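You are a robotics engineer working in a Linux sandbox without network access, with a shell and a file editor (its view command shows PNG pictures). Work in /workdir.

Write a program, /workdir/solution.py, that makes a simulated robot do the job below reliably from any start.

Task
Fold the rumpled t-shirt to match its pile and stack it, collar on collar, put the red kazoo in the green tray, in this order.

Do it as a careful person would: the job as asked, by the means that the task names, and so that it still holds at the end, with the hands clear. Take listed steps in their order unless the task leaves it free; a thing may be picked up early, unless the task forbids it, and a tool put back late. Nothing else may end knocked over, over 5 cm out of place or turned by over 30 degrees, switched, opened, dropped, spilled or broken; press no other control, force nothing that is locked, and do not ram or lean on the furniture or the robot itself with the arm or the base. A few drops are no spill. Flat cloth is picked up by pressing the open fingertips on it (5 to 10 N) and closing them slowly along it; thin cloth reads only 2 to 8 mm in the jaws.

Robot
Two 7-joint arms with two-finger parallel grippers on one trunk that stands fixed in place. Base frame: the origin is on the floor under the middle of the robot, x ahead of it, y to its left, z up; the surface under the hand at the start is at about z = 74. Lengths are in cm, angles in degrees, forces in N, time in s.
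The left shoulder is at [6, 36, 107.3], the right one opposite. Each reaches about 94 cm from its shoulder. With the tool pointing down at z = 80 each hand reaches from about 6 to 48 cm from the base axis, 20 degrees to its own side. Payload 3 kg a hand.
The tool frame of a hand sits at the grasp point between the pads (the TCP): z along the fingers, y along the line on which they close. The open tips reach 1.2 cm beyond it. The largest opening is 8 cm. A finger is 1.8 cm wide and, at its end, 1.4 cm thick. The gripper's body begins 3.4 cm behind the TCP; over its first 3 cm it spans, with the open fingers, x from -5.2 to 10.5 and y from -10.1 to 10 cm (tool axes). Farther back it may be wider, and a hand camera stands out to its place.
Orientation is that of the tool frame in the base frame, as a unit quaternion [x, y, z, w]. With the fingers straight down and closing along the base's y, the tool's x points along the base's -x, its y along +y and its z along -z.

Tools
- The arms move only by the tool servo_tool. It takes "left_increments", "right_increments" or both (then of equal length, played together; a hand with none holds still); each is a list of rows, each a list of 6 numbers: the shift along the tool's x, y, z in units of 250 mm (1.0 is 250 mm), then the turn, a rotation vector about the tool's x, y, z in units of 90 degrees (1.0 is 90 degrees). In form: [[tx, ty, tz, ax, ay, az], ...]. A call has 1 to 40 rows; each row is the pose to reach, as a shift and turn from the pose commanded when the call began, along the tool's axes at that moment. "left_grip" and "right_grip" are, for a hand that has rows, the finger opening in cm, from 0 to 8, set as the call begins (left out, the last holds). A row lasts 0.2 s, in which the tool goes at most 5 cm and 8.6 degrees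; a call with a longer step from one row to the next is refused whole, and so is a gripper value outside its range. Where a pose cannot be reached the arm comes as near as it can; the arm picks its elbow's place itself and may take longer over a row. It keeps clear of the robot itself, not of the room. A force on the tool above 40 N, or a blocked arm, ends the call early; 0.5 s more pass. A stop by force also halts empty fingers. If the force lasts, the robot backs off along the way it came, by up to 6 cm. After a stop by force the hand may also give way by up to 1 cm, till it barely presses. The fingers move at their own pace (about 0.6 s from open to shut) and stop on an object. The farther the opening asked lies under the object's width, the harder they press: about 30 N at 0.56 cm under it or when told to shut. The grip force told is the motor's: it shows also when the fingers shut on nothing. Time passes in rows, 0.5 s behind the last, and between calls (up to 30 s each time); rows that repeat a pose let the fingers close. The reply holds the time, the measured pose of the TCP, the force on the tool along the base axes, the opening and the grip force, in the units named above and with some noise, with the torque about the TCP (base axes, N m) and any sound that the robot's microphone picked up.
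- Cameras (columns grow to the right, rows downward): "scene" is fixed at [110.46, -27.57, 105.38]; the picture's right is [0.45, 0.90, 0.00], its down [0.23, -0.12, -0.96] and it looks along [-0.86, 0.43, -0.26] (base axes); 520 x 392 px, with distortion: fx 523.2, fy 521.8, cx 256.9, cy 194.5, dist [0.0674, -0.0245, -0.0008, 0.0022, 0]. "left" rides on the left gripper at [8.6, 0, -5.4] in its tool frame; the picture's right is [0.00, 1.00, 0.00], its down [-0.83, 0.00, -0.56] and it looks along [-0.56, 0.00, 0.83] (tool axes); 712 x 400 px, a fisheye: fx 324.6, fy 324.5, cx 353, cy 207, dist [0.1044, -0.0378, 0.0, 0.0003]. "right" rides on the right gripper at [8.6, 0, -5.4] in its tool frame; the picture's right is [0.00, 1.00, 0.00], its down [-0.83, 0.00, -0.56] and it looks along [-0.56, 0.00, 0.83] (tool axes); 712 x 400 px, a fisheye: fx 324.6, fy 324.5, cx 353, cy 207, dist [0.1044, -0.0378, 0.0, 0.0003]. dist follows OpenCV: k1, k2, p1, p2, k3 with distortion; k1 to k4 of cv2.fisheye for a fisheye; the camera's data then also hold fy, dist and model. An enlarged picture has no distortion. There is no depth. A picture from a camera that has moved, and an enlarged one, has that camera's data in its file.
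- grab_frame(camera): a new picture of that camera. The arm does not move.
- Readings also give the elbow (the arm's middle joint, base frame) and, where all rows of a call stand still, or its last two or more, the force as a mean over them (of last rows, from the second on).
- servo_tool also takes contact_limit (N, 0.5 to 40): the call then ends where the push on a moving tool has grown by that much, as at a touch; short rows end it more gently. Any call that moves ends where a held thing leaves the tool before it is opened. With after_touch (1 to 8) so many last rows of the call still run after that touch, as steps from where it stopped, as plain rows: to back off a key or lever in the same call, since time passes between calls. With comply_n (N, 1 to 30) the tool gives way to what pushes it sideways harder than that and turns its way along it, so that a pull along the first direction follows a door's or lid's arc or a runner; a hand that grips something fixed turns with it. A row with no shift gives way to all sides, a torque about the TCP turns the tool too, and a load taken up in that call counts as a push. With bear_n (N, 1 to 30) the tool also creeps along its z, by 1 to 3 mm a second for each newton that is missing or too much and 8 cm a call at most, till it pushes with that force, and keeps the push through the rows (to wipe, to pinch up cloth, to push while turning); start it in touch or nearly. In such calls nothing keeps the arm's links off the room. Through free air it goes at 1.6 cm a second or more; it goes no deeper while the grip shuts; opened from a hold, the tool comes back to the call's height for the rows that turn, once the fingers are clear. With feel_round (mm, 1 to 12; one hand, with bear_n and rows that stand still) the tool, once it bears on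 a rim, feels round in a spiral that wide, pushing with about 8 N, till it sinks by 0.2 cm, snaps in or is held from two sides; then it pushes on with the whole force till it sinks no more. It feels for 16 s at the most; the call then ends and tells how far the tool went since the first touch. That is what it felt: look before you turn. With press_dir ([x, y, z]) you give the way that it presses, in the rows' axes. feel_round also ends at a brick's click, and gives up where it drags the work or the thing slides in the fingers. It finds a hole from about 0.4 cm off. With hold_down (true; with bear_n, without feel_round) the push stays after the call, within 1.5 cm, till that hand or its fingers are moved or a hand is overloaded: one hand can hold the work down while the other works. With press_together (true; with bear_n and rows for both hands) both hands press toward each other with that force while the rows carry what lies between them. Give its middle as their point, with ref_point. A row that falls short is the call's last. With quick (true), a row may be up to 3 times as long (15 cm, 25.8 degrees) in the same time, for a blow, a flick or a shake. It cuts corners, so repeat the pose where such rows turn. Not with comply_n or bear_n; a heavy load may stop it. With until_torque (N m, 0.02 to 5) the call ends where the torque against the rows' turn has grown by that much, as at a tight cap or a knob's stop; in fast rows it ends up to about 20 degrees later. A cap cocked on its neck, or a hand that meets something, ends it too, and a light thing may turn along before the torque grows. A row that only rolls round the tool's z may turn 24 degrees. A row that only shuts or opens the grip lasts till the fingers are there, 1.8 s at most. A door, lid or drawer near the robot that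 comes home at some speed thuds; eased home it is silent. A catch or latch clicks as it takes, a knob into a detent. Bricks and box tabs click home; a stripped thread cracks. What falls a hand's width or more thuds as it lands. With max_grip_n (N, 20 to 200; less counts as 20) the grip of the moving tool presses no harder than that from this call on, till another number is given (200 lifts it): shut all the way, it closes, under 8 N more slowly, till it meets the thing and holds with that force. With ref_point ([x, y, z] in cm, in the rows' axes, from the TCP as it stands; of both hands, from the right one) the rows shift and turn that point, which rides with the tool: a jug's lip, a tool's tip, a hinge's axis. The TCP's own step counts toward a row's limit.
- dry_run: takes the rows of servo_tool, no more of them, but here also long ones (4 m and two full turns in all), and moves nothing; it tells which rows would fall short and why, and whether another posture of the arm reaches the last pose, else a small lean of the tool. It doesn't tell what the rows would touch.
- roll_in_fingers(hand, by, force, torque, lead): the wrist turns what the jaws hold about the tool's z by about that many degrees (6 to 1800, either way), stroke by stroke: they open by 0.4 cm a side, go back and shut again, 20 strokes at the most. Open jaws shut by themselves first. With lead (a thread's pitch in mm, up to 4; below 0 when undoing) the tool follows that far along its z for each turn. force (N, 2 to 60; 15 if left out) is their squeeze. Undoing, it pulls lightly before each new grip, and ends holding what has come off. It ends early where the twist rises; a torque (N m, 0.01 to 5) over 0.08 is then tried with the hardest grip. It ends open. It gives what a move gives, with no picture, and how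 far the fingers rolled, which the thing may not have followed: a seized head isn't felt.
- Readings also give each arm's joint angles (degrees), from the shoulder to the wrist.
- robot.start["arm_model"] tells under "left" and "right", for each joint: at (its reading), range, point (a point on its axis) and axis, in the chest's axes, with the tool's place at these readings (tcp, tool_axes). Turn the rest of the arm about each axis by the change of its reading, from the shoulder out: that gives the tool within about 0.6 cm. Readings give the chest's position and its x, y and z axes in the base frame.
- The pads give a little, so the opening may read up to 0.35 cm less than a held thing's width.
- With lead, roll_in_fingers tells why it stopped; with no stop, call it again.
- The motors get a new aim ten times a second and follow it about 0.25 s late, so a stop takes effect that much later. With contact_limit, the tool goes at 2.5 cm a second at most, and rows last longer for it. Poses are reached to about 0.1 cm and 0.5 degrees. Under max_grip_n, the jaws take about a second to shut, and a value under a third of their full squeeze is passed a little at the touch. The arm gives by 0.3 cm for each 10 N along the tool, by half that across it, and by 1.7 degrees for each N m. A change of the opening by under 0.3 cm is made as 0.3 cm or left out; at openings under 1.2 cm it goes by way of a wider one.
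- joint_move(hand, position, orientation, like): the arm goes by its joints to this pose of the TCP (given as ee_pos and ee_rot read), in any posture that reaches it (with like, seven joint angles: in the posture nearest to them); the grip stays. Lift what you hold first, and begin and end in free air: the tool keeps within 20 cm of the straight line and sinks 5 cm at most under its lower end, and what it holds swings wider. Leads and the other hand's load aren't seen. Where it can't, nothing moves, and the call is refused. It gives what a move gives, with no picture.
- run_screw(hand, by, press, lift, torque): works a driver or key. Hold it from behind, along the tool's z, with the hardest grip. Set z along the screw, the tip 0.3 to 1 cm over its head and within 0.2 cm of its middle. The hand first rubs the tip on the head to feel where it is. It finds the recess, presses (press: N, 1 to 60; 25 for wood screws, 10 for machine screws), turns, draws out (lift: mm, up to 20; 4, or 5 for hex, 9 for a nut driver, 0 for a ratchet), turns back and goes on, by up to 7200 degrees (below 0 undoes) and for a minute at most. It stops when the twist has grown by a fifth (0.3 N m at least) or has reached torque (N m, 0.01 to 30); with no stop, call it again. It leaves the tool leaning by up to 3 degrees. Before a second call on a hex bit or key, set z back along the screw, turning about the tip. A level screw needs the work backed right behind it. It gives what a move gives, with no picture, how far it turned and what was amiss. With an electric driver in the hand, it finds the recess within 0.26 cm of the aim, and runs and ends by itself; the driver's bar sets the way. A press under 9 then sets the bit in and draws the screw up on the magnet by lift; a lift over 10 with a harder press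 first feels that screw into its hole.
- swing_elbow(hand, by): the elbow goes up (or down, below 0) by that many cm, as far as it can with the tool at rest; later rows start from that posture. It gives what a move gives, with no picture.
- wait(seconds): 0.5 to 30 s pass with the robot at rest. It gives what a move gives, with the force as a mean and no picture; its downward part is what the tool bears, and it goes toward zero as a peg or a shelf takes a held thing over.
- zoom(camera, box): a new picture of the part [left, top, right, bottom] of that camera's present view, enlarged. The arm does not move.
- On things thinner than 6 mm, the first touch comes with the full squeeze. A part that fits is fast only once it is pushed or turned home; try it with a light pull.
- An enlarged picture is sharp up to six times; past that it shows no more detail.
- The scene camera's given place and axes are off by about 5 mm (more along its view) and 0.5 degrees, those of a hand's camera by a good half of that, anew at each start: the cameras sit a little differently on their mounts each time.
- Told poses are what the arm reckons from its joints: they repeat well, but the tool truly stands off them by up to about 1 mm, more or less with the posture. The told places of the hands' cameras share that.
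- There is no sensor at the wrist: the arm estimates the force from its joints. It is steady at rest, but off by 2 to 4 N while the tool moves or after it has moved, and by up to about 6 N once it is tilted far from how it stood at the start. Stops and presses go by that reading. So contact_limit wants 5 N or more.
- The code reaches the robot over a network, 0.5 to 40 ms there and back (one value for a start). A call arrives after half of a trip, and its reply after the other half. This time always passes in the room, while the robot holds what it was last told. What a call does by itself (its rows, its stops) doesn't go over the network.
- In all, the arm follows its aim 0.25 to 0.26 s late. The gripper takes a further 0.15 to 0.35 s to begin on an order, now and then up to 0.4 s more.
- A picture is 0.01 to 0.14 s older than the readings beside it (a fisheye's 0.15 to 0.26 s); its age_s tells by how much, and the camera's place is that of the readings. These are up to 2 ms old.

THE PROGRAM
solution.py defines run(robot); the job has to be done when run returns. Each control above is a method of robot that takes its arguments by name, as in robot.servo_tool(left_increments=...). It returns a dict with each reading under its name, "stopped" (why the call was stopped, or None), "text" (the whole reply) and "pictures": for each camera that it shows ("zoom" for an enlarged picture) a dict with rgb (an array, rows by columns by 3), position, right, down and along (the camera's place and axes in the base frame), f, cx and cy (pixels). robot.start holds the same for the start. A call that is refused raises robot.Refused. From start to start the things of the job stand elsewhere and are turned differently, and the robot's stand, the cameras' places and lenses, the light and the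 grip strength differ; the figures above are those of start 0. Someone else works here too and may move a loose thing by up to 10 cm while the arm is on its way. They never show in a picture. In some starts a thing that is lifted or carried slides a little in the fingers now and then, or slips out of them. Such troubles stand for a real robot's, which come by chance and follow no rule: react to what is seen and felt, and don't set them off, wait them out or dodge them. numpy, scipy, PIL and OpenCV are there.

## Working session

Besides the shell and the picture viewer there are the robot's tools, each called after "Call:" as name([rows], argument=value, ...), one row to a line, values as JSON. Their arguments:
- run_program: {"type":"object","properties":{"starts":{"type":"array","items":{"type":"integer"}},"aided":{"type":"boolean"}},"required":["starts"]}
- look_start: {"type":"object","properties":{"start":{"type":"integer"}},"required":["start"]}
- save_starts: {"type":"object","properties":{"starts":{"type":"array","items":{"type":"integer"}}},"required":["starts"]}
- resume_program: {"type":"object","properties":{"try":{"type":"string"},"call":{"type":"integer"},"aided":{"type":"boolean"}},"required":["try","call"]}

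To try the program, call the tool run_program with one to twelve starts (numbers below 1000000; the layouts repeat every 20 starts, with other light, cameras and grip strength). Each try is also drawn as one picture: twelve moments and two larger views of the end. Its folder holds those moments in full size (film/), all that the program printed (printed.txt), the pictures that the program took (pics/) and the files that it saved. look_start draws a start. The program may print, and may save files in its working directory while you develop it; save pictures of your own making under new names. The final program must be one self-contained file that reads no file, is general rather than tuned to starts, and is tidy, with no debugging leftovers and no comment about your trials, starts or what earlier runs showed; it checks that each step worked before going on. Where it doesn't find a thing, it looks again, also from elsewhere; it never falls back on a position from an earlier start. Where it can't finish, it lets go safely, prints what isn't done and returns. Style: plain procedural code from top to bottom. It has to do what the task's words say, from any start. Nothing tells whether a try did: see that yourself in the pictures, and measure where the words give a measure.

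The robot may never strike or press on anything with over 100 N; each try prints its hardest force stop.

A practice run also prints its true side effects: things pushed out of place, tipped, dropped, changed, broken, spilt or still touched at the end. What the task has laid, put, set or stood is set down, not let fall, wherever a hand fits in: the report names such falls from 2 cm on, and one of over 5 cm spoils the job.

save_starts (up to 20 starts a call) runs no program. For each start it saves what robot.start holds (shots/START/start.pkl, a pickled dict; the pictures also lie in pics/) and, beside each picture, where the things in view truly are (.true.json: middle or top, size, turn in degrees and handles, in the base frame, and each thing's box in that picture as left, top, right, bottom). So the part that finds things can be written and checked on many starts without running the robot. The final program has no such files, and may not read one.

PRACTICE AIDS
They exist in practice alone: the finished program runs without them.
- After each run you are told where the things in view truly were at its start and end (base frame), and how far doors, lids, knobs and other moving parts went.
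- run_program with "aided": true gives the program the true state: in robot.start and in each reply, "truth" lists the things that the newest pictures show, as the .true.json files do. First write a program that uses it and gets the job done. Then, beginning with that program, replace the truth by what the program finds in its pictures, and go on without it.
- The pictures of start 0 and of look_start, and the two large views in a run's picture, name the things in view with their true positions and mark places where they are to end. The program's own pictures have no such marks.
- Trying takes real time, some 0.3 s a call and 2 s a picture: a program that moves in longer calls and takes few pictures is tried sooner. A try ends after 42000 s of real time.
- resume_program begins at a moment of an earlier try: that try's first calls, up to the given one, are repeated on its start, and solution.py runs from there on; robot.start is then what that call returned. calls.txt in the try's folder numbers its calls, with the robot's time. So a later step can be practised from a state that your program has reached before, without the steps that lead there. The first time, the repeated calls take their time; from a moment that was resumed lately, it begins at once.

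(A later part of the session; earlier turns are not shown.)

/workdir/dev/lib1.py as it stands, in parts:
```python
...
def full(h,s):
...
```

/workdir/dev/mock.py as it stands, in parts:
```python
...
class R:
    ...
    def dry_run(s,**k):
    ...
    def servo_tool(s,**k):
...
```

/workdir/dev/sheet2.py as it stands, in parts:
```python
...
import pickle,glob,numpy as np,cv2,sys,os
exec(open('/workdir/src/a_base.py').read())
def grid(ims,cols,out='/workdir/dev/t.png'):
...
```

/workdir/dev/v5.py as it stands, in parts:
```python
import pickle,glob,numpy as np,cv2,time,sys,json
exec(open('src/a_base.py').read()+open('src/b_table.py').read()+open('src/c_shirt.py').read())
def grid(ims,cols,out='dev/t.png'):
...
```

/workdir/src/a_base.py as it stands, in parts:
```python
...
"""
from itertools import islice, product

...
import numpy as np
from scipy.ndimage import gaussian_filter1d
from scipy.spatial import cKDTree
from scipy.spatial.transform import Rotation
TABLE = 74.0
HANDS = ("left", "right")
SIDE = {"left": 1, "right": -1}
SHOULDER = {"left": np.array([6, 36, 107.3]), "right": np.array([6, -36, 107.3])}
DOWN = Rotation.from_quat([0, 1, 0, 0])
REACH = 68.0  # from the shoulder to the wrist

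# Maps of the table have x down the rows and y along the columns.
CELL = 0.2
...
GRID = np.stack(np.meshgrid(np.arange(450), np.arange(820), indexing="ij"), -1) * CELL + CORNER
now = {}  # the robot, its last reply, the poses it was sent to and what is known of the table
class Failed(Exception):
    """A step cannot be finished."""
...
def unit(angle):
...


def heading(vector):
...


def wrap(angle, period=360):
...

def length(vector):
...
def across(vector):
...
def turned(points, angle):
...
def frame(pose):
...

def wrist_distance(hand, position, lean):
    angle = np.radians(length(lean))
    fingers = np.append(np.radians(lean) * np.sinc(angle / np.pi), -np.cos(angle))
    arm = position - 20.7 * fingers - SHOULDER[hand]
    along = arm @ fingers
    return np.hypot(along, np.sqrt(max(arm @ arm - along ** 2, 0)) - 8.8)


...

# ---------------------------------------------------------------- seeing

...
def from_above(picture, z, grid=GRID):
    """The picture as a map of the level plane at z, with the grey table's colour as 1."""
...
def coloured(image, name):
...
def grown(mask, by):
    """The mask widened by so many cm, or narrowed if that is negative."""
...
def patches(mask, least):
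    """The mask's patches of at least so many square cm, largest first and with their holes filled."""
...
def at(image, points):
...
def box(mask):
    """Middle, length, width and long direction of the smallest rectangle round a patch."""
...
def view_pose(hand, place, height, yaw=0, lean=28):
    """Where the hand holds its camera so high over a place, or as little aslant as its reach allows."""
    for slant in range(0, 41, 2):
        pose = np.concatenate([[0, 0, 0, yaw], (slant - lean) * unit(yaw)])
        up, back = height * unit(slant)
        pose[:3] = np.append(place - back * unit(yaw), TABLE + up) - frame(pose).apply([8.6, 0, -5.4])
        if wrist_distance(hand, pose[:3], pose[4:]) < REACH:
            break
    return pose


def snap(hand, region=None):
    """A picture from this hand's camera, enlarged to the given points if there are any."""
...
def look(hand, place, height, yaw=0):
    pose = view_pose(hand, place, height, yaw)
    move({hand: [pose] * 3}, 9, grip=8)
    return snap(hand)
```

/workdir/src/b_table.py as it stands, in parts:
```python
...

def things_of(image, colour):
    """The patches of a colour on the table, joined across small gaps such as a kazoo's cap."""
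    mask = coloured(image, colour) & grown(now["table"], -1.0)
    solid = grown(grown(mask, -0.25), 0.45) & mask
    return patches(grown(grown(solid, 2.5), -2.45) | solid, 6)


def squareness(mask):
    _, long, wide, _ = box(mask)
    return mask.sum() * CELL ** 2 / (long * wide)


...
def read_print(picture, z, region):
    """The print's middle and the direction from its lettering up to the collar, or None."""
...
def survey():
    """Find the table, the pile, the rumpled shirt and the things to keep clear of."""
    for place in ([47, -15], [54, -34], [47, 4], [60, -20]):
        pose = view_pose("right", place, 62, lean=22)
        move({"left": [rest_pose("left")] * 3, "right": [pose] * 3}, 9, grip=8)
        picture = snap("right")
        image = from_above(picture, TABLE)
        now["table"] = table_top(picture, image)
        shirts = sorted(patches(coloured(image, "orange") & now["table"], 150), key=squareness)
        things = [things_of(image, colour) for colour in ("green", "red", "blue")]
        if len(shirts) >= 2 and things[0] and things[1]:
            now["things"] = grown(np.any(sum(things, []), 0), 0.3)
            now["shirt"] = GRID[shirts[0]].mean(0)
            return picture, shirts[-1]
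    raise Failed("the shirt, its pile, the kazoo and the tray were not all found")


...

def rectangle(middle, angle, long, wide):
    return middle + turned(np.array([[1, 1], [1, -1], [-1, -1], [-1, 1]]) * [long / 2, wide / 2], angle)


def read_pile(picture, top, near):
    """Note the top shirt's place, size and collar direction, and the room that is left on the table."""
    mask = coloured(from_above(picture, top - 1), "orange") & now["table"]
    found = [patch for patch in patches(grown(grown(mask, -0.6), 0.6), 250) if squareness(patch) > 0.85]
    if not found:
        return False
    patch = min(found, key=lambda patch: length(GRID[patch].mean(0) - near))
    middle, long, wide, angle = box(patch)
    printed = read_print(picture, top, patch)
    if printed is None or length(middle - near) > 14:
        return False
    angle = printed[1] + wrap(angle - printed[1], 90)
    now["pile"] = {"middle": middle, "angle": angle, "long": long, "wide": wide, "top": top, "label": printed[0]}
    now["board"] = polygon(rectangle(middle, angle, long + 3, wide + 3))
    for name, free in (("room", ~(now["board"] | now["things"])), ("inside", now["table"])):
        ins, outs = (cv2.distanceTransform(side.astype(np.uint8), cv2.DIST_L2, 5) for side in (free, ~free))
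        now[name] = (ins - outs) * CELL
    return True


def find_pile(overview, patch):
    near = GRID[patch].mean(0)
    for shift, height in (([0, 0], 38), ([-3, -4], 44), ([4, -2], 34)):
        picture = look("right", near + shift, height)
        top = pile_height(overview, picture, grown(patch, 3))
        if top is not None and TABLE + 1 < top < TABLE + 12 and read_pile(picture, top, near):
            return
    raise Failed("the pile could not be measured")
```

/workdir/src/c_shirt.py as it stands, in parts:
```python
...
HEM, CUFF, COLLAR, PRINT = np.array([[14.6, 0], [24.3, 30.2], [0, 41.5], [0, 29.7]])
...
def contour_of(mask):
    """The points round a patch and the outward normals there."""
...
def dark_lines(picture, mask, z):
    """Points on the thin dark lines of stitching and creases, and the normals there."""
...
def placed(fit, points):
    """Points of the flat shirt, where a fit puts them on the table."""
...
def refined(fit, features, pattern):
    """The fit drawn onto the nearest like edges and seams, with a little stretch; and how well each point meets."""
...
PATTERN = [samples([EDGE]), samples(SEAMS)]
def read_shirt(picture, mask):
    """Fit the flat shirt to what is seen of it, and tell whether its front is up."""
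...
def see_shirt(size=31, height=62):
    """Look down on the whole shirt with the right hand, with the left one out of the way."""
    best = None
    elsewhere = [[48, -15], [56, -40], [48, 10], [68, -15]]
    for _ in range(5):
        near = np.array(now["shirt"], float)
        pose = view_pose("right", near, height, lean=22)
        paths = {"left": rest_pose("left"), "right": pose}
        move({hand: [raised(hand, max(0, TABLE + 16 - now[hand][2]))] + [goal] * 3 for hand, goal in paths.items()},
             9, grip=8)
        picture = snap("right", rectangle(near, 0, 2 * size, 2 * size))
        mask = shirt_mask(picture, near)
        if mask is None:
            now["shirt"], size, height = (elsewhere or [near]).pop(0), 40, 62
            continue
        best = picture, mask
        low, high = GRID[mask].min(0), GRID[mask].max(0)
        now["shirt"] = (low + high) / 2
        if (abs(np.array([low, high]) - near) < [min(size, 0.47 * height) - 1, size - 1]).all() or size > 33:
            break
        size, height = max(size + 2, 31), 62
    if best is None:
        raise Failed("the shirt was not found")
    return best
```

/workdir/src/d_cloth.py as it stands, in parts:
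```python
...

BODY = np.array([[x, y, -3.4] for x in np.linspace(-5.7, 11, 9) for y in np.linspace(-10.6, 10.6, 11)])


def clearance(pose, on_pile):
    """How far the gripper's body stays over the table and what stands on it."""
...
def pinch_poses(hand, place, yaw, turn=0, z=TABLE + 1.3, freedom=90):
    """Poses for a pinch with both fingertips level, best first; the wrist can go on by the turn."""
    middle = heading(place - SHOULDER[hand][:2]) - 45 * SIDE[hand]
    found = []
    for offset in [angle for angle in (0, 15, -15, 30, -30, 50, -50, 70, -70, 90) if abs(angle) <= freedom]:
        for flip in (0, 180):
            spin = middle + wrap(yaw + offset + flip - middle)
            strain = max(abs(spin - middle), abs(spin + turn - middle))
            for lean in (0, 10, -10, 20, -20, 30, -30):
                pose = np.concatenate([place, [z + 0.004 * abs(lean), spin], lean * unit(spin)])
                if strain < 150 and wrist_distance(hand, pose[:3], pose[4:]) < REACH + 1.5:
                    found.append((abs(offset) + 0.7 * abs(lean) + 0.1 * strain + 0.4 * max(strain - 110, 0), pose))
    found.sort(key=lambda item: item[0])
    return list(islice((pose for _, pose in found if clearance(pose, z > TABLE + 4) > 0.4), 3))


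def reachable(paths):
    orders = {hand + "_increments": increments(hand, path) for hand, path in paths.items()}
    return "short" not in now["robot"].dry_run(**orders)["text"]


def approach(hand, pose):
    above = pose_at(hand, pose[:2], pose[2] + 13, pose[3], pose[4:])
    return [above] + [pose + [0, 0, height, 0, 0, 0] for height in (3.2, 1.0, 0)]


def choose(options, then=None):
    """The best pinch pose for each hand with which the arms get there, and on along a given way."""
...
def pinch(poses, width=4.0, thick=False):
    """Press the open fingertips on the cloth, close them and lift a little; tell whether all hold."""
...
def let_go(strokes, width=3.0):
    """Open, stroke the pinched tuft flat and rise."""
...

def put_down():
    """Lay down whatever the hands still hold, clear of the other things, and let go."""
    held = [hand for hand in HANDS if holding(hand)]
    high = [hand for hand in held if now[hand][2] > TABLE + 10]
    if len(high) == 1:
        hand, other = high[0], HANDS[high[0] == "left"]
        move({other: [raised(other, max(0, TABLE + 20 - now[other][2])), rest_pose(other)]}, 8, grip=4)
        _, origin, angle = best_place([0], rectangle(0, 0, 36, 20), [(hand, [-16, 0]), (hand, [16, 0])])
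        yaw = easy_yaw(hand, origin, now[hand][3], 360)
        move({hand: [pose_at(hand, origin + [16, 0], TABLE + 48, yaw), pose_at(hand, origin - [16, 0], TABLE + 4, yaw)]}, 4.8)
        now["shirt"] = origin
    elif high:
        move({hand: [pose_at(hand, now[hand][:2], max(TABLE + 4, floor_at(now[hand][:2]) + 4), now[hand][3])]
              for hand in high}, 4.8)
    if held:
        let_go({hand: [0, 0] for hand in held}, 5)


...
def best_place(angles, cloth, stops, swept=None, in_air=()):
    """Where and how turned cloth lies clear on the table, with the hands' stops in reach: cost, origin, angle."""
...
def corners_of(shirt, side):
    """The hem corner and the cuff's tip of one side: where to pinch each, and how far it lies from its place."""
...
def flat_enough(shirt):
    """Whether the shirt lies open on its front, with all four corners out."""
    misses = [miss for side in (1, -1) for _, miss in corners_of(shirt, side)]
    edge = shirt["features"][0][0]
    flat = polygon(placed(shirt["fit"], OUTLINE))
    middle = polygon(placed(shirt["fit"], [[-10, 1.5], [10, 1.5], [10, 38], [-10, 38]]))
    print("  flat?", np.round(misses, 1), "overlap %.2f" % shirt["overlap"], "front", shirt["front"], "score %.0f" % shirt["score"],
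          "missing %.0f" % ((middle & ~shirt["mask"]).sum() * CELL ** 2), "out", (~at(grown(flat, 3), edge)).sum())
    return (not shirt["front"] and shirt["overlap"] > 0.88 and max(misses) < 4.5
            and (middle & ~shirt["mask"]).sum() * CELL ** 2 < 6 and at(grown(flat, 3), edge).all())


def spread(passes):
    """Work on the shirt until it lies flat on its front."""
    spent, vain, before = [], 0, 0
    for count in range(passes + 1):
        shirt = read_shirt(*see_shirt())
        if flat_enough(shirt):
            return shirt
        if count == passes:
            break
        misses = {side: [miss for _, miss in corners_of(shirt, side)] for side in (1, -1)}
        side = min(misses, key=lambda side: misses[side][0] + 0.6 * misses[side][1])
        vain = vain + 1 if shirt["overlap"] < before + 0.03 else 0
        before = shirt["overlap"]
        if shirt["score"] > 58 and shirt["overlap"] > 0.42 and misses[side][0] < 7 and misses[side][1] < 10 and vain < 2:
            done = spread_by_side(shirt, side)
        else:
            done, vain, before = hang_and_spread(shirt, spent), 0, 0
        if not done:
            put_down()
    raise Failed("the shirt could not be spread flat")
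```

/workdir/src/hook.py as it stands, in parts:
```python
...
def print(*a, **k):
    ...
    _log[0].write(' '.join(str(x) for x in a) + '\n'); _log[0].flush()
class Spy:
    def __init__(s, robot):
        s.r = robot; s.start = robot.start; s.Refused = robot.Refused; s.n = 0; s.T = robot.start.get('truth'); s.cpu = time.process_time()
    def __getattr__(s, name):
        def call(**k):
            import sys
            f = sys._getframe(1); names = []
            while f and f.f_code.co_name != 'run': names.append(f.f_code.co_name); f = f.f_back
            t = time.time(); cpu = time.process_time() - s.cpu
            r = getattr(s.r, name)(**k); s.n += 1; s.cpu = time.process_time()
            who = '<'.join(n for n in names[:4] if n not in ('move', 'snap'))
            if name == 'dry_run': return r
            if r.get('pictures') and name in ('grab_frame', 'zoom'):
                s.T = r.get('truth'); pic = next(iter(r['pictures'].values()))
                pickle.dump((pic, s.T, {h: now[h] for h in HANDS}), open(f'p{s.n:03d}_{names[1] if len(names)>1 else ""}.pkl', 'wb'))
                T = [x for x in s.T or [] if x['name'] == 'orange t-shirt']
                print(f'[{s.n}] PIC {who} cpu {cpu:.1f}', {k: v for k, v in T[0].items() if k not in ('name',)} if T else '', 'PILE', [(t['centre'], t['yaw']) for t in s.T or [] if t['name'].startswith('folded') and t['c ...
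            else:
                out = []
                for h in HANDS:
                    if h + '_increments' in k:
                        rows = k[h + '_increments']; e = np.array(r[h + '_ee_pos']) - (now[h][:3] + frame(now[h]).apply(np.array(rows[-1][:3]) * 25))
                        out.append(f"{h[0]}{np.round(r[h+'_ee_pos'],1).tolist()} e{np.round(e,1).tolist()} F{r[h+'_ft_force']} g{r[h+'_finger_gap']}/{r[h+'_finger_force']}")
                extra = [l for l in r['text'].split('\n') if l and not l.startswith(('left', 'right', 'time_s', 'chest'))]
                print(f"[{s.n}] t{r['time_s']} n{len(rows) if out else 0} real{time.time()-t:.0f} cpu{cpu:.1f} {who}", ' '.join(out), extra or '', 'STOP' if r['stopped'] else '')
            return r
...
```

```bash
cd /workdir; mkdir -p old && cp src/*.py old/ && python3 - <<'EOF'
import re
p='src/a_base.py'; s=open(p).read()
s=s.replace('''from scipy.ndimage import gaussian_filter1d
''','''from scipy.interpolate import interp1d
from scipy.ndimage import gaussian_filter1d
''')
s=s.replace('''REACH = 68.0  # from the shoulder to the wrist
''','''NEAREST, REACH = 23.0, 68.0  # from the shoulder to the wrist
''')
a=s.index('def wrist_distance'); b=s.index('# ---------------------------------------------------------------- seeing')
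s=s[:a]+'''def rectangle(middle, angle, long, wide):
    return middle + turned(np.array([[1, 1], [1, -1], [-1, -1], [-1, 1]]) * [long / 2, wide / 2], angle)


def mirrored(point, origin, normal):
    return point - 2 * ((point - origin) @ normal) * normal


def wrist_distance(hand, pose):
    angle = np.radians(length(pose[4:]))
    fingers = np.append(np.radians(pose[4:]) * np.sinc(angle / np.pi), -np.cos(angle))
    arm = pose[:3] - 20.7 * fingers - SHOULDER[hand]
    along = arm @ fingers
    return np.hypot(along, np.sqrt(max(arm @ arm - along ** 2, 0)) - 8.8)


def in_reach(hand, pose, farthest=REACH):
    """The pose, leaning away from the shoulder or toward it as much as it takes to get there."""
    pose = np.array(pose, float)
    outward = unit(heading(pose[:3] - SHOULDER[hand]))
    while wrist_distance(hand, pose) > farthest and pose[4:] @ outward < 45:
        pose[4:] += outward
    while wrist_distance(hand, pose) < NEAREST and pose[4:] @ outward > -45:
        pose[4:] -= outward
    return pose


def pose_at(hand, place, z, yaw, lean=(0, 0)):
    return in_reach(hand, [*place, z, yaw, *lean])


def middle_yaw(hand, place):
    """The yaw in the middle of the wrist's range, which goes 164 degrees either way."""
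    return heading(place - SHOULDER[hand][:2]) - 45 * SIDE[hand]


def easy_yaw(hand, place, yaw, period=180):
    """Of the yaws that close the fingers alike, the one nearest to the middle of the wrist's range."""
    return middle_yaw(hand, place) + wrap(yaw - middle_yaw(hand, place), period)


# ---------------------------------------------------------------- moving

def measured(hand, near_yaw):
    rotation = Rotation.from_quat(now["reply"][hand + "_ee_rot"])
    fingers = rotation.apply([0, 0, 1])
    lean = unit(heading(fingers)) * np.degrees(np.arccos(np.clip(-fingers[2], -1, 1)))
    spin = frame([0, 0, 0, near_yaw, *lean]).inv() * rotation
    yaw = near_yaw - spin.as_rotvec(degrees=True)[2]
    return np.concatenate([now["reply"][hand + "_ee_pos"], [yaw], lean])


def gap(hand):
    return now["reply"][hand + "_finger_gap"]


def increments(paths):
    """The rows for the robot that take each hand from where it is through its poses."""
    orders = {}
    for hand, poses in paths.items():
        back = frame(now[hand]).inv()
        orders[hand + "_increments"] = [
            [*back.apply(pose[:3] - now[hand][:3]) / 25, *(back * frame(pose)).as_rotvec(degrees=True) / 90]
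            for pose in poses]
    return orders


def reachable(paths):
    return "short" not in now["robot"].dry_run(**increments(paths))["text"]


def rows_along(paths, steps):
    """The hands' poses, row by row, on the straight ways between their way points."""
    rows = [np.array([now[hand] for hand in paths])]
    for goals, step in zip(zip(*paths.values()), steps):
        line = np.linspace(rows[-1], goals, 13)
        line[1:] = [[in_reach(hand, pose, REACH + 2) for hand, pose in zip(paths, poses)] for poses in line[1:]]
        legs = np.diff(line, axis=0)
        effort = np.maximum(length(legs[..., :3]) / step, length(legs[..., 3:]) / (20 if step > 5 else 8.2))
        total = np.append(0, np.cumsum(effort.max(1) + 1e-6))
        count = max(1, int(np.ceil(total[-1] - 0.01)))
        rows += list(interp1d(total, line, axis=0)(np.linspace(0, total[-1], count + 1)[1:]))
    return np.array(rows[1:])


def move(paths, steps, grip=None, pressing=False, **options):
    """Take each hand through its way points, at so many cm a row; tell whether they got there."""
    steps = np.broadcast_to(steps, len(next(iter(paths.values()))))
    rows = rows_along(paths, steps)
    if max(steps) > 5:
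        options["quick"] = True
    if grip is not None:
        options.update({hand + "_grip": grip for hand in paths})
    while len(rows):
        part = rows[:40]
        now["reply"] = now["robot"].servo_tool(**increments(dict(zip(paths, part.swapaxes(0, 1)))), **options)
        errors = np.array([[measured(hand, pose[3]) - pose for hand, pose in zip(paths, row)] for row in part])
        misses = np.maximum(length(errors[..., :3]), length(errors[..., 3:]) / 3.5)
        last = np.flatnonzero(misses.max(1) <= max(misses.max(1).min(), 1.0))[-1]
        for hand, pose, error, miss in zip(paths, part[last], errors[last], misses[last]):
            exact = last == len(part) - 1 and not now["reply"]["stopped"] and miss < (1.0 if pressing else 0.35)
            now[hand] = pose if exact else pose + error
        if now["reply"]["stopped"] or misses[last].max() > 1.5:
            return False
        rows = rows_along({hand: rows[last + 1:, index] for index, hand in enumerate(paths)},
                          [9 if max(steps) > 5 else 4.9] * len(rows))
    return True


def raised(hand, by):
    return now[hand] + [0, 0, by, 0, 0, 0]


def rest_pose(hand):
    return pose_at(hand, [40, 38 * SIDE[hand]], 108, -30 * SIDE[hand])


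def travel(goals, grip=8):
    """Take empty hands up and over to their goals, by their joints where the straight way is barred."""
    if move({hand: [raised(hand, max(0, TABLE + 16 - now[hand][2]))] + [goal] * 3 for hand, goal in goals.items()},
            9, grip=grip):
        return
    for hand, goal in goals.items():
        up = raised(hand, max(0, TABLE + 20 - now[hand][2]))
        if not move({hand: [up] + [goal] * 3}, 9) and now[hand][2] > TABLE + 12:
            with suppress(now["robot"].Refused):
                now["reply"] = now["robot"].joint_move(
                    hand=hand, position=goal[:3].tolist(), orientation=frame(goal).as_quat().tolist(),
                    like=list(now["robot"].start[hand + "_joint angles"]))
                now[hand] = measured(hand, goal[3])


'''+s[b:]
s=s.replace("from itertools import","from contextlib import suppress\nfrom itertools import")
s=s.replace("if wrist_distance(hand, pose[:3], pose[4:]) < REACH:","if wrist_distance(hand, pose) < REACH:")
s=s.replace('''    pose = view_pose(hand, place, height, yaw)
    move({hand: [pose] * 3}, 9, grip=8)
    return snap(hand)''','''    travel({hand: view_pose(hand, place, height, yaw)})
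    return snap(hand)''')
open(p,'w').write(s)

p='src/b_table.py'; s=open(p).read()
a=s.index('def things_of'); b=s.index('def squareness')
s=s[:a]+'''def things_of(image, colour):
    """The patches that may be the green tray or a kazoo, joined across small gaps such as a kazoo's cap."""
    mask = coloured(image, colour) & grown(now["table"], -1.0)
    for shirt in patches(grown(coloured(image, "orange") & now["table"], 0.4), 60):
        mask &= ~grown(shirt, 0.4)
    solid = grown(grown(mask, -0.25), 0.45) & mask
    found = patches(grown(grown(solid, 2.5), -2.45) | solid, 40 if colour == "green" else 6)
    return [patch for patch in found if colour == "green" or 6 < box(patch)[1] < 16 and box(patch)[2] < 6]


'''+s[b:]
a=s.index('def rectangle'); b=s.index('def read_pile')
s=s[:a]+'''def note_room():
    """Map how far each place lies from the pile and the other things, and inside the table's edge."""
    for name, free in (("room", ~(now["board"] | now["things"])), ("inside", now["table"])):
        ins, outs = (cv2.distanceTransform(side.astype(np.uint8), cv2.DIST_L2, 5) for side in (free, ~free))
        now[name] = (ins - outs) * CELL


def note_things(picture):
    """Keep clear of the tray and the kazoos also where they have been moved to."""
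    image = from_above(picture, TABLE + 1)
    for colour in ("green", "red", "blue"):
        for patch in things_of(image, colour)[:1]:
            if (patch & ~grown(now["things"], 1.5)).sum() * CELL ** 2 > 4:
                now["things"] |= patch
                note("  MOVED", colour, GRID[patch].mean(0))
                note_room()


'''+s[b:]
s=s.replace('''    for name, free in (("room", ~(now["board"] | now["things"])), ("inside", now["table"])):
        ins, outs = (cv2.distanceTransform(side.astype(np.uint8), cv2.DIST_L2, 5) for side in (free, ~free))
        now[name] = (ins - outs) * CELL
    return True''','''    note_room()
    return True''')
s=s.replace('''        pose = view_pose("right", place, 62, lean=22)
        move({"left": [rest_pose("left")] * 3, "right": [pose] * 3}, 9, grip=8)
''','''        travel({"left": rest_pose("left"), "right": view_pose("right", place, 62, lean=22)})
''')
s=s.replace('"""Note the top shirt\'s place, size and collar direction, and the room that is left on the table."""','"""Note the top shirt\'s place, size and collar direction; tell whether it was seen."""')
open(p,'w').write(s)

p='src/c_shirt.py'; s=open(p).read()
s=s.replace('''        pose = view_pose("right", near, height, lean=22)
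        paths = {"left": rest_pose("left"), "right": pose}
        move({hand: [raised(hand, max(0, TABLE + 16 - now[hand][2]))] + [goal] * 3 for hand, goal in paths.items()},
             9, grip=8)
''','''        travel({"left": rest_pose("left"), "right": view_pose("right", near, height, lean=22)})
''')
s=s.replace('''        raise Failed("the shirt was not found")
    return best''','''        raise Failed("the shirt was not found")
    note_things(best[0])
    return best''')
open(p,'w').write(s)

p='src/d_cloth.py'; s=open(p).read()
s=s.replace('''BODY = np.array([[x, y, -3.4] for x in np.linspace(-5.7, 11, 9) for y in np.linspace(-10.6, 10.6, 11)])
''','''# The underside of the gripper's body and of its camera, in the tool's frame.
BODY = np.array([[x, y, -3.4] for x in (-2.6, 0, 2.6) for y in np.linspace(-10.5, 10.5, 11)]
                + [[x, y, -3.6] for x in (7, 9, 10.8) for y in (-2.2, 0, 2.2)])
''')
s=s.replace('''    middle = heading(place - SHOULDER[hand][:2]) - 45 * SIDE[hand]
    found = []''','''    middle = middle_yaw(hand, place)
    found = []''')
s=s.replace("wrist_distance(hand, pose[:3], pose[4:]) < REACH + 1.5","NEAREST < wrist_distance(hand, pose) < REACH + 1.5")
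a=s.index('def reachable'); b=s.index('def approach'); s=s[:a]+s[b:]
s=s.replace('print("  flat?"','note("  flat?"').replace('''shirt["score"],
          "missing''','''shirt["score"], "missing''')
open(p,'w').write(s)
EOF
grep -n "wrist_distance\|increments" src/[a-e]_*.py
```

```text
src/a_base.py:75:def wrist_distance(hand, pose):
src/a_base.py:87:    while wrist_distance(hand, pose) > farthest and pose[4:] @ outward < 45:
src/a_base.py:89:    while wrist_distance(hand, pose) < NEAREST and pose[4:] @ outward > -45:
src/a_base.py:123:def increments(paths):
src/a_base.py:128:        orders[hand + "_increments"] = [
src/a_base.py:135:    return "short" not in now["robot"].dry_run(**increments(paths))["text"]
src/a_base.py:162:        now["reply"] = now["robot"].servo_tool(**increments(dict(zip(paths, part.swapaxes(0, 1)))), **options)
src/a_base.py:281:        if wrist_distance(hand, pose) < REACH:
src/d_cloth.py:29:                if strain < 150 and NEAREST < wrist_distance(hand, pose) < REACH + 1.5:
```

```bash
cd /workdir; sed -i 's/(20 if step > 5 else 8.2)/(20 if step > 5 else 7.6)/; s/max(misses.max(1).min(), 1.0))\[-1\]/max(misses.max(1).min(), 1.5))[-1]/' src/a_base.py
cat > src/d_fold.py <<'EOF'


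# ---------------------------------------------------------------- folding

def arches(poses, goals, low, upright=0):
    """For each hand the arch from its pinch to its goal, which it reaches at the height low."""
    paths = {}
    for hand, pose in poses.items():
        shift = goals[hand] - pose[:2]
        peak = 0.4 * length(shift)
        paths[hand] = [pose_at(hand, pose[:2] + part * shift, max(pose[2] + rise * peak, low + lift),
                               pose[3], (1 - upright * part) * pose[4:])
                       for part, rise, lift in ((0.2, 0.55, 0.5), (0.5, 1, 1.2), (0.8, 0.55, 0.8), (1, 0, 0))]
    return paths


def fold_side(shirt, side, crease):
    """Fold one side and its sleeve over the line through two points, the first at the hem."""
    (hem, _), (cuff, _) = corners_of(shirt, side)
    if hem is None or cuff is None:
        return False
    inward = across(unit(heading(crease[1] - crease[0])))
    inward *= np.sign((crease[0] - cuff) @ inward)
    places = dict(zip(HANDS, sorted([hem - 0.5 * inward, cuff], key=lambda place: -place[1])))
    goals = {hand: mirrored(place, crease[0], inward) - 1.5 * inward for hand, place in places.items()}
    options = {hand: pinch_poses(hand, place, heading(inward) + 90, freedom=50) for hand, place in places.items()}
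    poses = choose(options, lambda poses: arches(poses, goals, TABLE + 2.7, 1))
    note("  side", side, "places", places, "goals", goals, "ok", bool(poses))
    if not poses or not pinch(poses, 3.2) or not move(arches(poses, goals, TABLE + 2.7, 1), 2.5):
        return False
    let_go({hand: 3 * inward for hand in HANDS}, 2.4)
    return True


def crease_seen(fit, edge, side):
    """How far out the outline runs on a folded side, at the hem and at the shoulder."""
    u, v = ((edge - fit[2]) @ np.linalg.inv(fit[:2])).T
    chosen = (side * u > 4) & (v > 4) & (v < 35)
    if chosen.sum() < 20:
        return np.full(2, np.inf)
    return np.polyval(np.polyfit(v[chosen], side * u[chosen], 1), [0, 40])


def fold_sides(shirt):
    """Fold both sides in to the pile's width, a little narrower at the hem; give the collar's direction or None."""
    half = now["pile"]["wide"] / 2 + np.array([-0.8, 0.1])
    first = 1 if shirt["fit"][0, 0] < 0 else -1
    if not fold_side(shirt, first, placed(shirt["fit"], np.column_stack([first * half, [0, 40]]))):
        return None
    picture, mask = see_shirt(28, 58)
    features = [contour_of(mask), dark_lines(picture, mask, TABLE + 0.4)]
    pattern = [(points[first * points[:, 0] < 4], normals[first * points[:, 0] < 4]) for points, normals in PATTERN]
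    fit = refined(refined(shirt["fit"], features, pattern)[0], features, pattern)[0]
    excess = crease_seen(fit, features[0][0], first) - half
    note("  first crease excess", excess.round(1), "moved", (placed(fit, [0, 20]) - placed(shirt["fit"], [0, 20])).round(1))
    if abs(excess).max() > 3:
        return None
    half = half - np.clip(0.5 * excess, -1, 1)
    if not fold_side({"fit": fit, "mask": mask}, -first, placed(fit, np.column_stack([-first * half, [0, 40]]))):
        return None
    return heading(fit[1])


def see_strip(toward):
    """The shirt with its sides folded in: hem, direction, length and shoulders; None if it is not straight."""
    _, mask = see_shirt(27, 58)
    angle = toward
    for _ in range(2):
        v, u = turned(GRID[mask], -angle).T
        start, end = np.percentile(v, [0.5, 99.8])
        stations = np.linspace(start + 2.5, end - 5, 12)
        sides = np.array([np.percentile(u[abs(v - station) < 1], [0, 100]) for station in stations])
        slope, offset = np.polyfit(stations, sides.mean(1), 1)
        hem = turned([start, offset + slope * start], angle)
        angle += np.degrees(np.arctan(slope))
    sides -= (offset + slope * stations)[:, None]
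    excess = np.diff(sides)[:, 0] - now["pile"]["wide"]
    note("  strip", hem.round(1), round(angle, 1), round(end - start, 1), sides.round(1).T.tolist())
    if not 39 < end - start < 45 or excess.max() > 2.8 or excess[6:].min() < -2.5:
        return None
    v, u = turned(GRID[mask] - hem, -angle).T
    shoulders = [hem + turned([v[abs(u - inner) < 0.5].max() - 1.9, inner], angle) for inner in sides[-1] + [2, -2]]
    return {"mask": mask, "hem": hem, "angle": angle, "long": end - start, "shoulders": shoulders}


def close_pairs(spots):
    """Poses for two pinches a hand's width apart, the hands leaning apart with their cameras outside."""
    near, far = sorted(spots, key=lambda spot: spot[0])
    for outer, skews in (("right", (30, 45, 15, 60, 0)), ("left", (0, 30, 55))):
        for skew in skews:
            away = heading(far - near) + skew * SIDE[outer]
            yield {HANDS[outer == "left"]: np.array([*near, TABLE + 1.35, away, *(18 * unit(away))]),
                   outer: np.array([*far, TABLE + 1.35, away - 180 * SIDE[outer], *(-18 * unit(away))])}


def apart(poses):
    return {hand: pose_at(hand, pose[:2] + [0, 13 * SIDE[hand]], TABLE + 22, pose[3], pose[4:])
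            for hand, pose in poses.items()}


def plan_half_fold(strip):
    """The pinches at the shoulders and their ways over to the hem, or None if the hands have no room there."""
    up = unit(strip["angle"])
    crease = strip["hem"] + (strip["long"] - now["pile"]["long"]) * up
    for poses in close_pairs(strip["shoulders"]):
        goals = {hand: mirrored(pose[:2], crease, up) + 3 * up for hand, pose in poses.items()}
        paths = arches(poses, goals, TABLE + 3.4)
        stops = [(hand, pose) for hand in HANDS
                 for pose in (poses[hand], paths[hand][-1], paths[hand][-1] - [*(5 * up), 0, 0, 0, 0])]
        note("   pair", [round(clearance(pose, False), 1) for hand, pose in stops], [round(wrist_distance(hand, pose)) for hand, pose in stops])
        if all(clearance(pose, False) > 0.1 and wrist_distance(hand, pose) < REACH + 2.5 for hand, pose in stops):
            if reachable({hand: [pose] + approach(hand, poses[hand])[::3] + paths[hand]
                          for hand, pose in apart(poses).items()}):
                return poses, paths
    return None


def shift_strip(strip):
    """Take the strip by both ends and slide it to where both hands have room at its shoulders and its hem."""
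    up, long = unit(strip["angle"]), strip["long"]
    near = 7.5 * np.sign(up[1])
    cloth = np.array([[x, y] for x in np.linspace(0, long, 9) for y in (-9.5, 0, 9.5)])
    hands = np.array([[x, y] for x in (-3, long + 5) for y in (-12, -4, 4, 12)])
    stops = [(hand, [x, near * SIDE[hand]]) for hand in HANDS for x in (-1, long - 3)]
    _, hem, angle = best_place(90 * np.sign(up[1]) + np.arange(-56, 41, 8), cloth, stops, hands)
    turn = wrap(angle - strip["angle"])
    ends = dict(zip(HANDS, (long - 3.5, 2.0)[::int(np.sign(up[1]))]))
    note("  shift to", hem, angle)

    def way(poses):
        return {hand: [pose_at(hand, strip["hem"] + part * (hem - strip["hem"])
                               + ends[hand] * unit(strip["angle"] + part * turn), TABLE + 2.6,
                               pose[3] + part * turn, pose[4:]) for part in (0.25, 0.5, 0.75, 1)]
                for hand, pose in poses.items()}

    poses = choose({hand: pinch_poses(hand, strip["hem"] + ends[hand] * up, strip["angle"] + 90, turn)
                    for hand in HANDS}, way)
    if poses and pinch(poses, 3) and move(way(poses), 2.5):
        let_go({hand: 2 * np.sign(ends[hand] - long / 2) * unit(angle) for hand in HANDS})
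        now["shirt"] = hem + long / 2 * unit(angle)
    put_down()


def fold_in_half(toward):
    """Fold the upper half over onto the hem, so that the chest is on top; tell whether that was done."""
    for _ in range(4):
        strip = see_strip(toward)
        if strip is None:
            return False
        toward, plan = strip["angle"], plan_half_fold(strip)
        if plan is None:
            shift_strip(strip)
            continue
        poses, paths = plan
        move({hand: [pose] for hand, pose in apart(poses).items()}, 9, grip=5)
        folded = pinch(poses, 5) and move(paths, 3)
        let_go({hand: -5 * folded * unit(toward) for hand in HANDS}, 3.5)
        move({hand: [raised(hand, 8), pose] for hand, pose in apart({hand: now[hand] for hand in HANDS}).items()}, 9)
        if folded:
            now["shirt"] = strip["hem"] + 9 * unit(toward)
            return True
    return False
EOF
cat > src/d_stack.py <<'EOF'


# ---------------------------------------------------------------- stacking

# Drawn by a corner, the folded shirt follows like a cart with a wheel so far behind the hand.
WHEEL = 18.0
# The hand's height over the pile, by the way that this wheel has still to go.
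RAMP = np.array([[0, 3.2], [5.3, 8], [10.5, 11], [17, 11], [27.5, 7], [38, -2.3]])


def see_packet():
    """The folded shirt on the table: middle, collar direction, size and where its label is; None if not neat."""
    picture, mask = see_shirt(20, 46)
    found = patches(coloured(from_above(picture, TABLE + 1.2), "orange") & grown(mask, 1), 100)
    printed = read_print(picture, TABLE + 2.4, found[0]) if found else None
    if printed is None:
        return None
    angle = printed[1] + wrap(box(found[0])[3] - printed[1], 90)
    v, u = turned(GRID[found[0]] - printed[0], -angle).T
    (fold, _), (right, left) = np.percentile([v, u], [0.5, 99.5], axis=1).T
    collar = COLLAR[1] - PRINT[1]
    packet = {"angle": angle, "long": collar - fold, "wide": left - right,
              "label": -np.array([fold + collar, right + left]) / 2}
    packet["middle"] = printed[0] - turned(packet["label"], angle)
    note("  packet", {k: np.round(x, 1).tolist() for k, x in packet.items()}, "print", printed[1], "end", round(v.max(), 1), "fill %.2f" % squareness(found[0]))
    pile = now["pile"]
    neat = (abs(packet["long"] - pile["long"]) < 3 and abs(packet["wide"] - pile["wide"]) < 3
            and abs(packet["label"][1]) < 2.2 and v.max() < collar + 3 and squareness(found[0]) > 0.8)
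    return packet if neat else None


def rolled(start, legs):
    """The wheel's places and headings along legs that each have a length and a turn."""
    states = [np.array(start, float)]
    for run, turn in legs:
        count = int(np.ceil(max(np.hypot(run, WHEEL * np.radians(turn)) / 3.7, abs(turn) / 7)))
        for _ in range(count):
            states.append(states[-1] + [*(run / count * unit(states[-1][2] + turn / count / 2)), turn / count])
    return np.array(states)


def courses(start, goal):
    """Ways for the wheel that are made of a bend, a straight, a bend and a last gentle bend; and their strain."""
    radii = (-30, -16, -9, -5, 5, 9, 16, 30)
    for last in (15, 0, -15, -30, -45, -60):
        entry = rolled(goal + [0, 0, -0.1 * last], [(-30, -last)])[-1]
        for first, second in product(radii, radii):
            line = entry[:2] + second * across(unit(entry[2])) - start[:2] - first * across(unit(start[2]))
            if length(line) > abs(second - first):
                straight = heading(line) - np.degrees(np.arcsin((second - first) / length(line)))
                bends = [(radius, turn % (360 * np.sign(radius)))
                         for radius, turn in ((first, straight - start[2]), (second, entry[2] - straight))]
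                legs = [(radius * np.radians(turn), turn) for radius, turn in bends]
                legs = [legs[0], (np.sqrt(line @ line - (second - first) ** 2), 0), legs[1], (30, last)]
                if sum(abs(turn) for _, turn in legs) < 400:
                    yield legs, (sum(abs(turn) * (0.01 + 0.3 / abs(radius)) for radius, turn in bends)
                                 + 0.002 * last ** 2 + 0.03 * sum(run for run, _ in legs))


def plan_drag(packet):
    """The hand's places, headings and ways still to go as it draws the folded shirt by a corner onto the pile."""
    pile = now["pile"]
    corner = 1.7 - np.array([packet["long"], packet["wide"]]) / 2
    # Closing the fingers gathers the corner and so draws the rest of the shirt 2 cm nearer.
    start, goal = (np.append(thing["middle"] + turned(corner - back * unit(heading(corner)), thing["angle"]),
                             thing["angle"] + heading(corner)) for thing, back in ((packet, WHEEL), (pile, WHEEL + 2)))
    outline = rectangle(0, 0, packet["long"], packet["wide"])
    outline = turned(np.vstack([outline, (outline + np.roll(outline, 1, 0)) / 2]) - corner, -heading(corner))
    best = (np.inf,)
    for legs, cost in sorted(courses(start, goal), key=lambda item: item[1]):
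        if cost > best[0]:
            break
        states = rolled(start, legs)
        left = np.append(np.cumsum(length(np.diff(states[::-1, :2], axis=0)))[::-1], 0)
        places = states[:, :2] + WHEEL * unit(states[:, 2]).T
        cloth = np.array([place + turned(outline, angle) for place, angle in zip(places, states[:, 2])])
        distance = length(places - SHOULDER["right"][:2])
        cost += (0.1 * (np.maximum(distance - 77, 0) ** 2 + np.maximum(30 - distance, 0) ** 2).sum()
                 + 0.3 * (np.maximum(2.5 - at(now["room"], cloth[left > 33]).min(1, initial=9), 0) ** 2).sum()
                 + 0.05 * (np.maximum(-at(now["inside"], cloth).min(1), 0) ** 2).sum())
        if cost < best[0]:
            best = cost, np.column_stack([places, states[:, 2], left])
            now["legs"] = legs  # dev
    note("  drag cost %.1f" % best[0], np.round(now["legs"]).tolist())
    return best[1]


def drag_to_pile(packet):
    """Draw the folded shirt up onto the pile, or as far toward it as the wrist turns; tell whether it is there."""
    course = plan_drag(packet)
    top, place = now["pile"]["top"], course[0, :2]
    heights = np.interp(course[:, 3], RAMP[:, 0], np.append(top + RAMP[:-1, 1], TABLE + 2.6))
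    middles = np.array([middle_yaw("right", spot) for spot in course[:, :2]])
    options = []
    for yaw in easy_yaw("right", place, course[0, 2] + 90) + np.array([-180, 0, 180]):
        yaws = yaw + course[:, 2] - course[0, 2]
        way = [pose_at("right", *stop) for stop in zip(course[:, :2], heights, yaws)]
        count = np.cumprod(abs(yaws - middles) < 150).sum()
        pose = pose_at("right", place, TABLE + 1.6, yaw)
        options += [(pose, way)] if count == len(way) else []
        options += [(pose, way[:min(count, (course[:, 3] > 46).sum())])]
    for pose, way in sorted(options, key=lambda option: -len(option[1])):
        if len(way) > 3 and reachable({"right": approach("right", pose)[::3] + way[::-2][::-1]}):
            break
    else:
        return False
    note("  way", len(way), "of", len(course), np.round(way[::-4][::-1]).astype(int).tolist())
    if not pinch({"right": pose}, 5) or not move({"right": way[1:]}, 3.9):
        put_down()
        return False
    onward = unit(course[len(way) - 1, 2])
    now["shirt"] = way[-1][:2] - 11 * onward
    let_go({"right": 1.5 * onward}, 3.5)
    return len(way) == len(course)


def see_stacked(packet):
    """The folded shirt as it lies on the pile, or None if its print does not show there."""
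    pile = now["pile"]
    travel({"right": view_pose("right", pile["middle"], 42)})
    picture = snap("right", rectangle(pile["middle"], 0, 46, 46))
    found = patches(coloured(from_above(picture, pile["top"] + 0.5), "orange") & now["table"], 100)
    printed = read_print(picture, pile["top"] + 2.3, found[0]) if found else None
    if printed is None:
        return None
    note("  stacked", turned(printed[0] - turned(packet["label"], printed[1]) - pile["middle"], -pile["angle"]).round(1), round(wrap(printed[1] - pile["angle"])), "union", np.round(box(found[0])[1:], 1), "pile", pile)
    return dict(packet, middle=printed[0] - turned(packet["label"], printed[1]), angle=printed[1])


def stack():
    """Bring the folded shirt onto the pile; tell whether it lies there true."""
    read_pile(look("right", now["pile"]["middle"], 38), now["pile"]["top"], now["pile"]["middle"])
    for _ in range(5):
        packet = see_packet()
        if packet is None:
            return False
        if drag_to_pile(packet):
            see_stacked(packet)
            return True
    return False
EOF
cat > src/e_kazoo.py <<'EOF'


# ---------------------------------------------------------------- the kazoo

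def spot(picture, colour):
    """The box round the red kazoo or the green tray in a picture, or None."""
    found = things_of(from_above(picture, TABLE + 1.2), colour)
    return box(found[0]) if found else None


def see_kazoo_and_tray(near):
    """Look round their last place, then from elsewhere."""
    for shift, height in (([0, 0], 40), ([0, -12], 52), ([10, 10], 52), ([-6, 0], 54), ([16, -10], 54)):
        picture = look("left", near + shift, height)
        kazoo, tray = spot(picture, "red"), spot(picture, "green")
        if kazoo is not None and tray is not None:
            return kazoo, tray
    raise Failed("the red kazoo and the green tray were not both found")


def inside(kazoo, tray):
    ends = turned(kazoo[0] + np.outer([-0.5, 0.5], kazoo[1] * unit(kazoo[3])) - tray[0], -tray[3])
    return bool((abs(ends) < np.array([tray[1], tray[2]]) / 2).all())


def grip_place(picture, kazoo):
    """The place near the kazoo's middle at which the open fingers keep farthest from its neighbours."""
    image = from_above(picture, TABLE + 1.8)
    others = np.any([np.zeros_like(now["table"])] + things_of(image, "blue") + things_of(image, "green"), 0)
    room = np.minimum(cv2.distanceTransform((~others).astype(np.uint8), cv2.DIST_L2, 5) * CELL, 0.6)
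    fingers = np.array([[x, y] for x in (-0.9, 0, 0.9) for y in (-3.4, -2.7, -2, 2, 2.7, 3.4)])
    shifts = np.array(list(product(np.arange(-3, 3.1, 0.5), (-0.5, 0, 0.5))))
    scores = [at(room, kazoo[0] + turned(fingers + shift, kazoo[3])).mean() - 0.02 * length(shift) for shift in shifts]
    return shifts[np.argmax(scores)]


def pick_kazoo(kazoo):
    """Take the kazoo across its body, following it if it is moved; give its middle in the hand's axes, or None."""
    for _ in range(4):
        place, yaw = kazoo[0], easy_yaw("left", kazoo[0], kazoo[3])
        travel({"left": pose_at("left", place, TABLE + 15, yaw)}, 4)
        picture = snap("left")
        kazoo = spot(picture, "red")
        if kazoo is None:
            return None
        if length(kazoo[0] - place) < 2 and abs(wrap(kazoo[3] - yaw, 180)) < 15:
            break
    else:
        return None
    yaw += wrap(kazoo[3] - yaw, 180)
    shift = grip_place(picture, (*kazoo[:3], yaw))
    low = pose_at("left", kazoo[0] + turned(shift, yaw), TABLE + 1.6, yaw)
    note("  kazoo", kazoo, shift)
    if move({"left": [low + [0, 0, 4.5, 0, 0, 0]]}, 3):
        move({"left": [low]}, 0.5, contact_limit=8)
    if now["left"][2] > TABLE + 5:
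        return None
    move({"left": [now["left"]] * 2}, 1, grip=0, max_grip_n=25)
    if gap("left") > 1 and move({"left": [raised("left", 4.2)]}, 1.4) and gap("left") > 1:
        return np.array([-shift[0], 0])
    return None


def set_kazoo_down(held, tray):
    """Carry the kazoo low over the tray's rim and lower it along the tray until it rests on the floor."""
    for _ in range(3):
        yaw = now["left"][3] + wrap(tray[3] - now["left"][3], 180)
        if abs(yaw - middle_yaw("left", tray[0])) > 150:
            yaw = easy_yaw("left", tray[0], yaw)
        above = pose_at("left", tray[0] - turned(held, yaw), TABLE + 5.9, yaw)
        if not move({"left": [above]}, 2.5) and gap("left") < 1:
            return
        move({"left": [above - [0, 0, 4.1, 0, 0, 0]]}, 0.4, contact_limit=6)
        if now["left"][2] < TABLE + 3.0 or gap("left") < 1:
            return
        move({"left": [raised("left", 3)]}, 1.5)
        tray = spot(look("right", tray[0] - [0, 26], 44), "green") or tray
        travel({"right": rest_pose("right")})
    move({"left": [raised("left", -5)]}, 0.4, contact_limit=6)


def put_kazoo_in_tray():
    near = GRID[now["things"]].mean(0)
    travel({"right": rest_pose("right")})
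    for _ in range(7):
        kazoo, tray = see_kazoo_and_tray(near)
        near = (kazoo[0] + tray[0]) / 2
        if inside(kazoo, tray):
            return
        held = pick_kazoo(kazoo)
        if held is not None:
            set_kazoo_down(held, tray)
        move({"left": [now["left"], raised("left", 1.5), raised("left", 8)]}, [1, 1.5, 3.5], grip=4)
    raise Failed("the red kazoo could not be put in the green tray")
EOF
cat > src/f_run.py <<'EOF'


# ---------------------------------------------------------------- the job

def fold_and_stack():
    """Spread the shirt, fold it and stack it; begin again from the spreading if a step goes wrong."""
    passes = iter(range(8))
    for _ in range(2):
        toward = fold_sides(spread(passes))
        if toward is not None and fold_in_half(toward) and stack():
            return
        note("  AGAIN")
        put_down()
    raise Failed("the shirt could not be folded neatly onto its pile")


def run(robot):
    now.update(robot=robot, reply=robot.start)
    now.update({hand: measured(hand, 0) for hand in HANDS})
    to_do = ["fold the t-shirt and stack it on its pile", "put the red kazoo in the green tray"]
    try:
        find_pile(*survey())
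        fold_and_stack()
        to_do.pop(0)
        put_kazoo_in_tray()
    except (Failed, robot.Refused) as error:
        print(f"Stopped: {error}. Not done: {'; '.join(to_do)}.")
        put_down()
    travel({hand: rest_pose(hand) for hand in HANDS})
EOF
python3 - <<'EOF'
p='/workdir/src/d_cloth.py'; s=open(p).read()
s=s.replace('''    """Work on the shirt until it lies flat on its front."""
    spent, vain, before = [], 0, 0
    for count in range(passes + 1):
        shirt = read_shirt(*see_shirt())
        if flat_enough(shirt):
            return shirt
        if count == passes:
            break
''','''    """Work on the shirt until it lies flat on its front, for as long as there are passes left."""
    spent, vain, before = [], 0, 0
    while not flat_enough(shirt := read_shirt(*see_shirt())):
        if next(passes, None) is None:
            raise Failed("the shirt could not be spread flat")
''')
s=s.replace('''            put_down()
    raise Failed("the shirt could not be spread flat")''','''            put_down()
    return shirt''')
open(p,'w').write(s)

p='/workdir/src/hook.py'; s=open(p).read()
s=s.replace("class Spy:","note = print\nclass Spy:")
s=s.replace("if name == 'dry_run': return r","""if name == 'dry_run':
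                if 'short' in r['text']: print(f'[{s.n}] DRY {who}', r['text'][:260].replace('\\n', ' '))
                return r""")
s=s.replace("if not l.startswith","XX").replace("not l.startswith(('left', 'right', 'time_s', 'chest'))","not l.startswith(('left_', 'right_', 'time_s', 'chest'))")
s=s.replace("""g{r[h+'_finger_gap']}/{r[h+'_finger_force']}")""","""g{r[h+'_finger_gap']}/{r[h+'_finger_force']} J{np.round(r[h+'_joint angles']).astype(int).tolist()}".replace(', ', ','))""")
s=s.replace("if n not in ('move', 'snap'))","if n not in ('move', 'snap', 'travel', 'reachable'))")
open(p,'w').write(s)
EOF
cat > src/mk.sh <<'EOF'
#!/bin/bash
# mk.sh dev : with the log hook; mk.sh : the final file
cd /workdir/src; F="a_base.py b_table.py c_shirt.py d_cloth.py d_fold.py d_stack.py e_kazoo.py f_run.py"
if [ "$1" = dev ]; then cat $F $2 hook.py > ../solution.py; else cat $F | grep -v -E '^\s*note\(|# dev$' > ../solution.py; fi
EOF
src/mk.sh dev; python3 -m pyflakes solution.py 2>/dev/null | head
```

```text
(no output)
```

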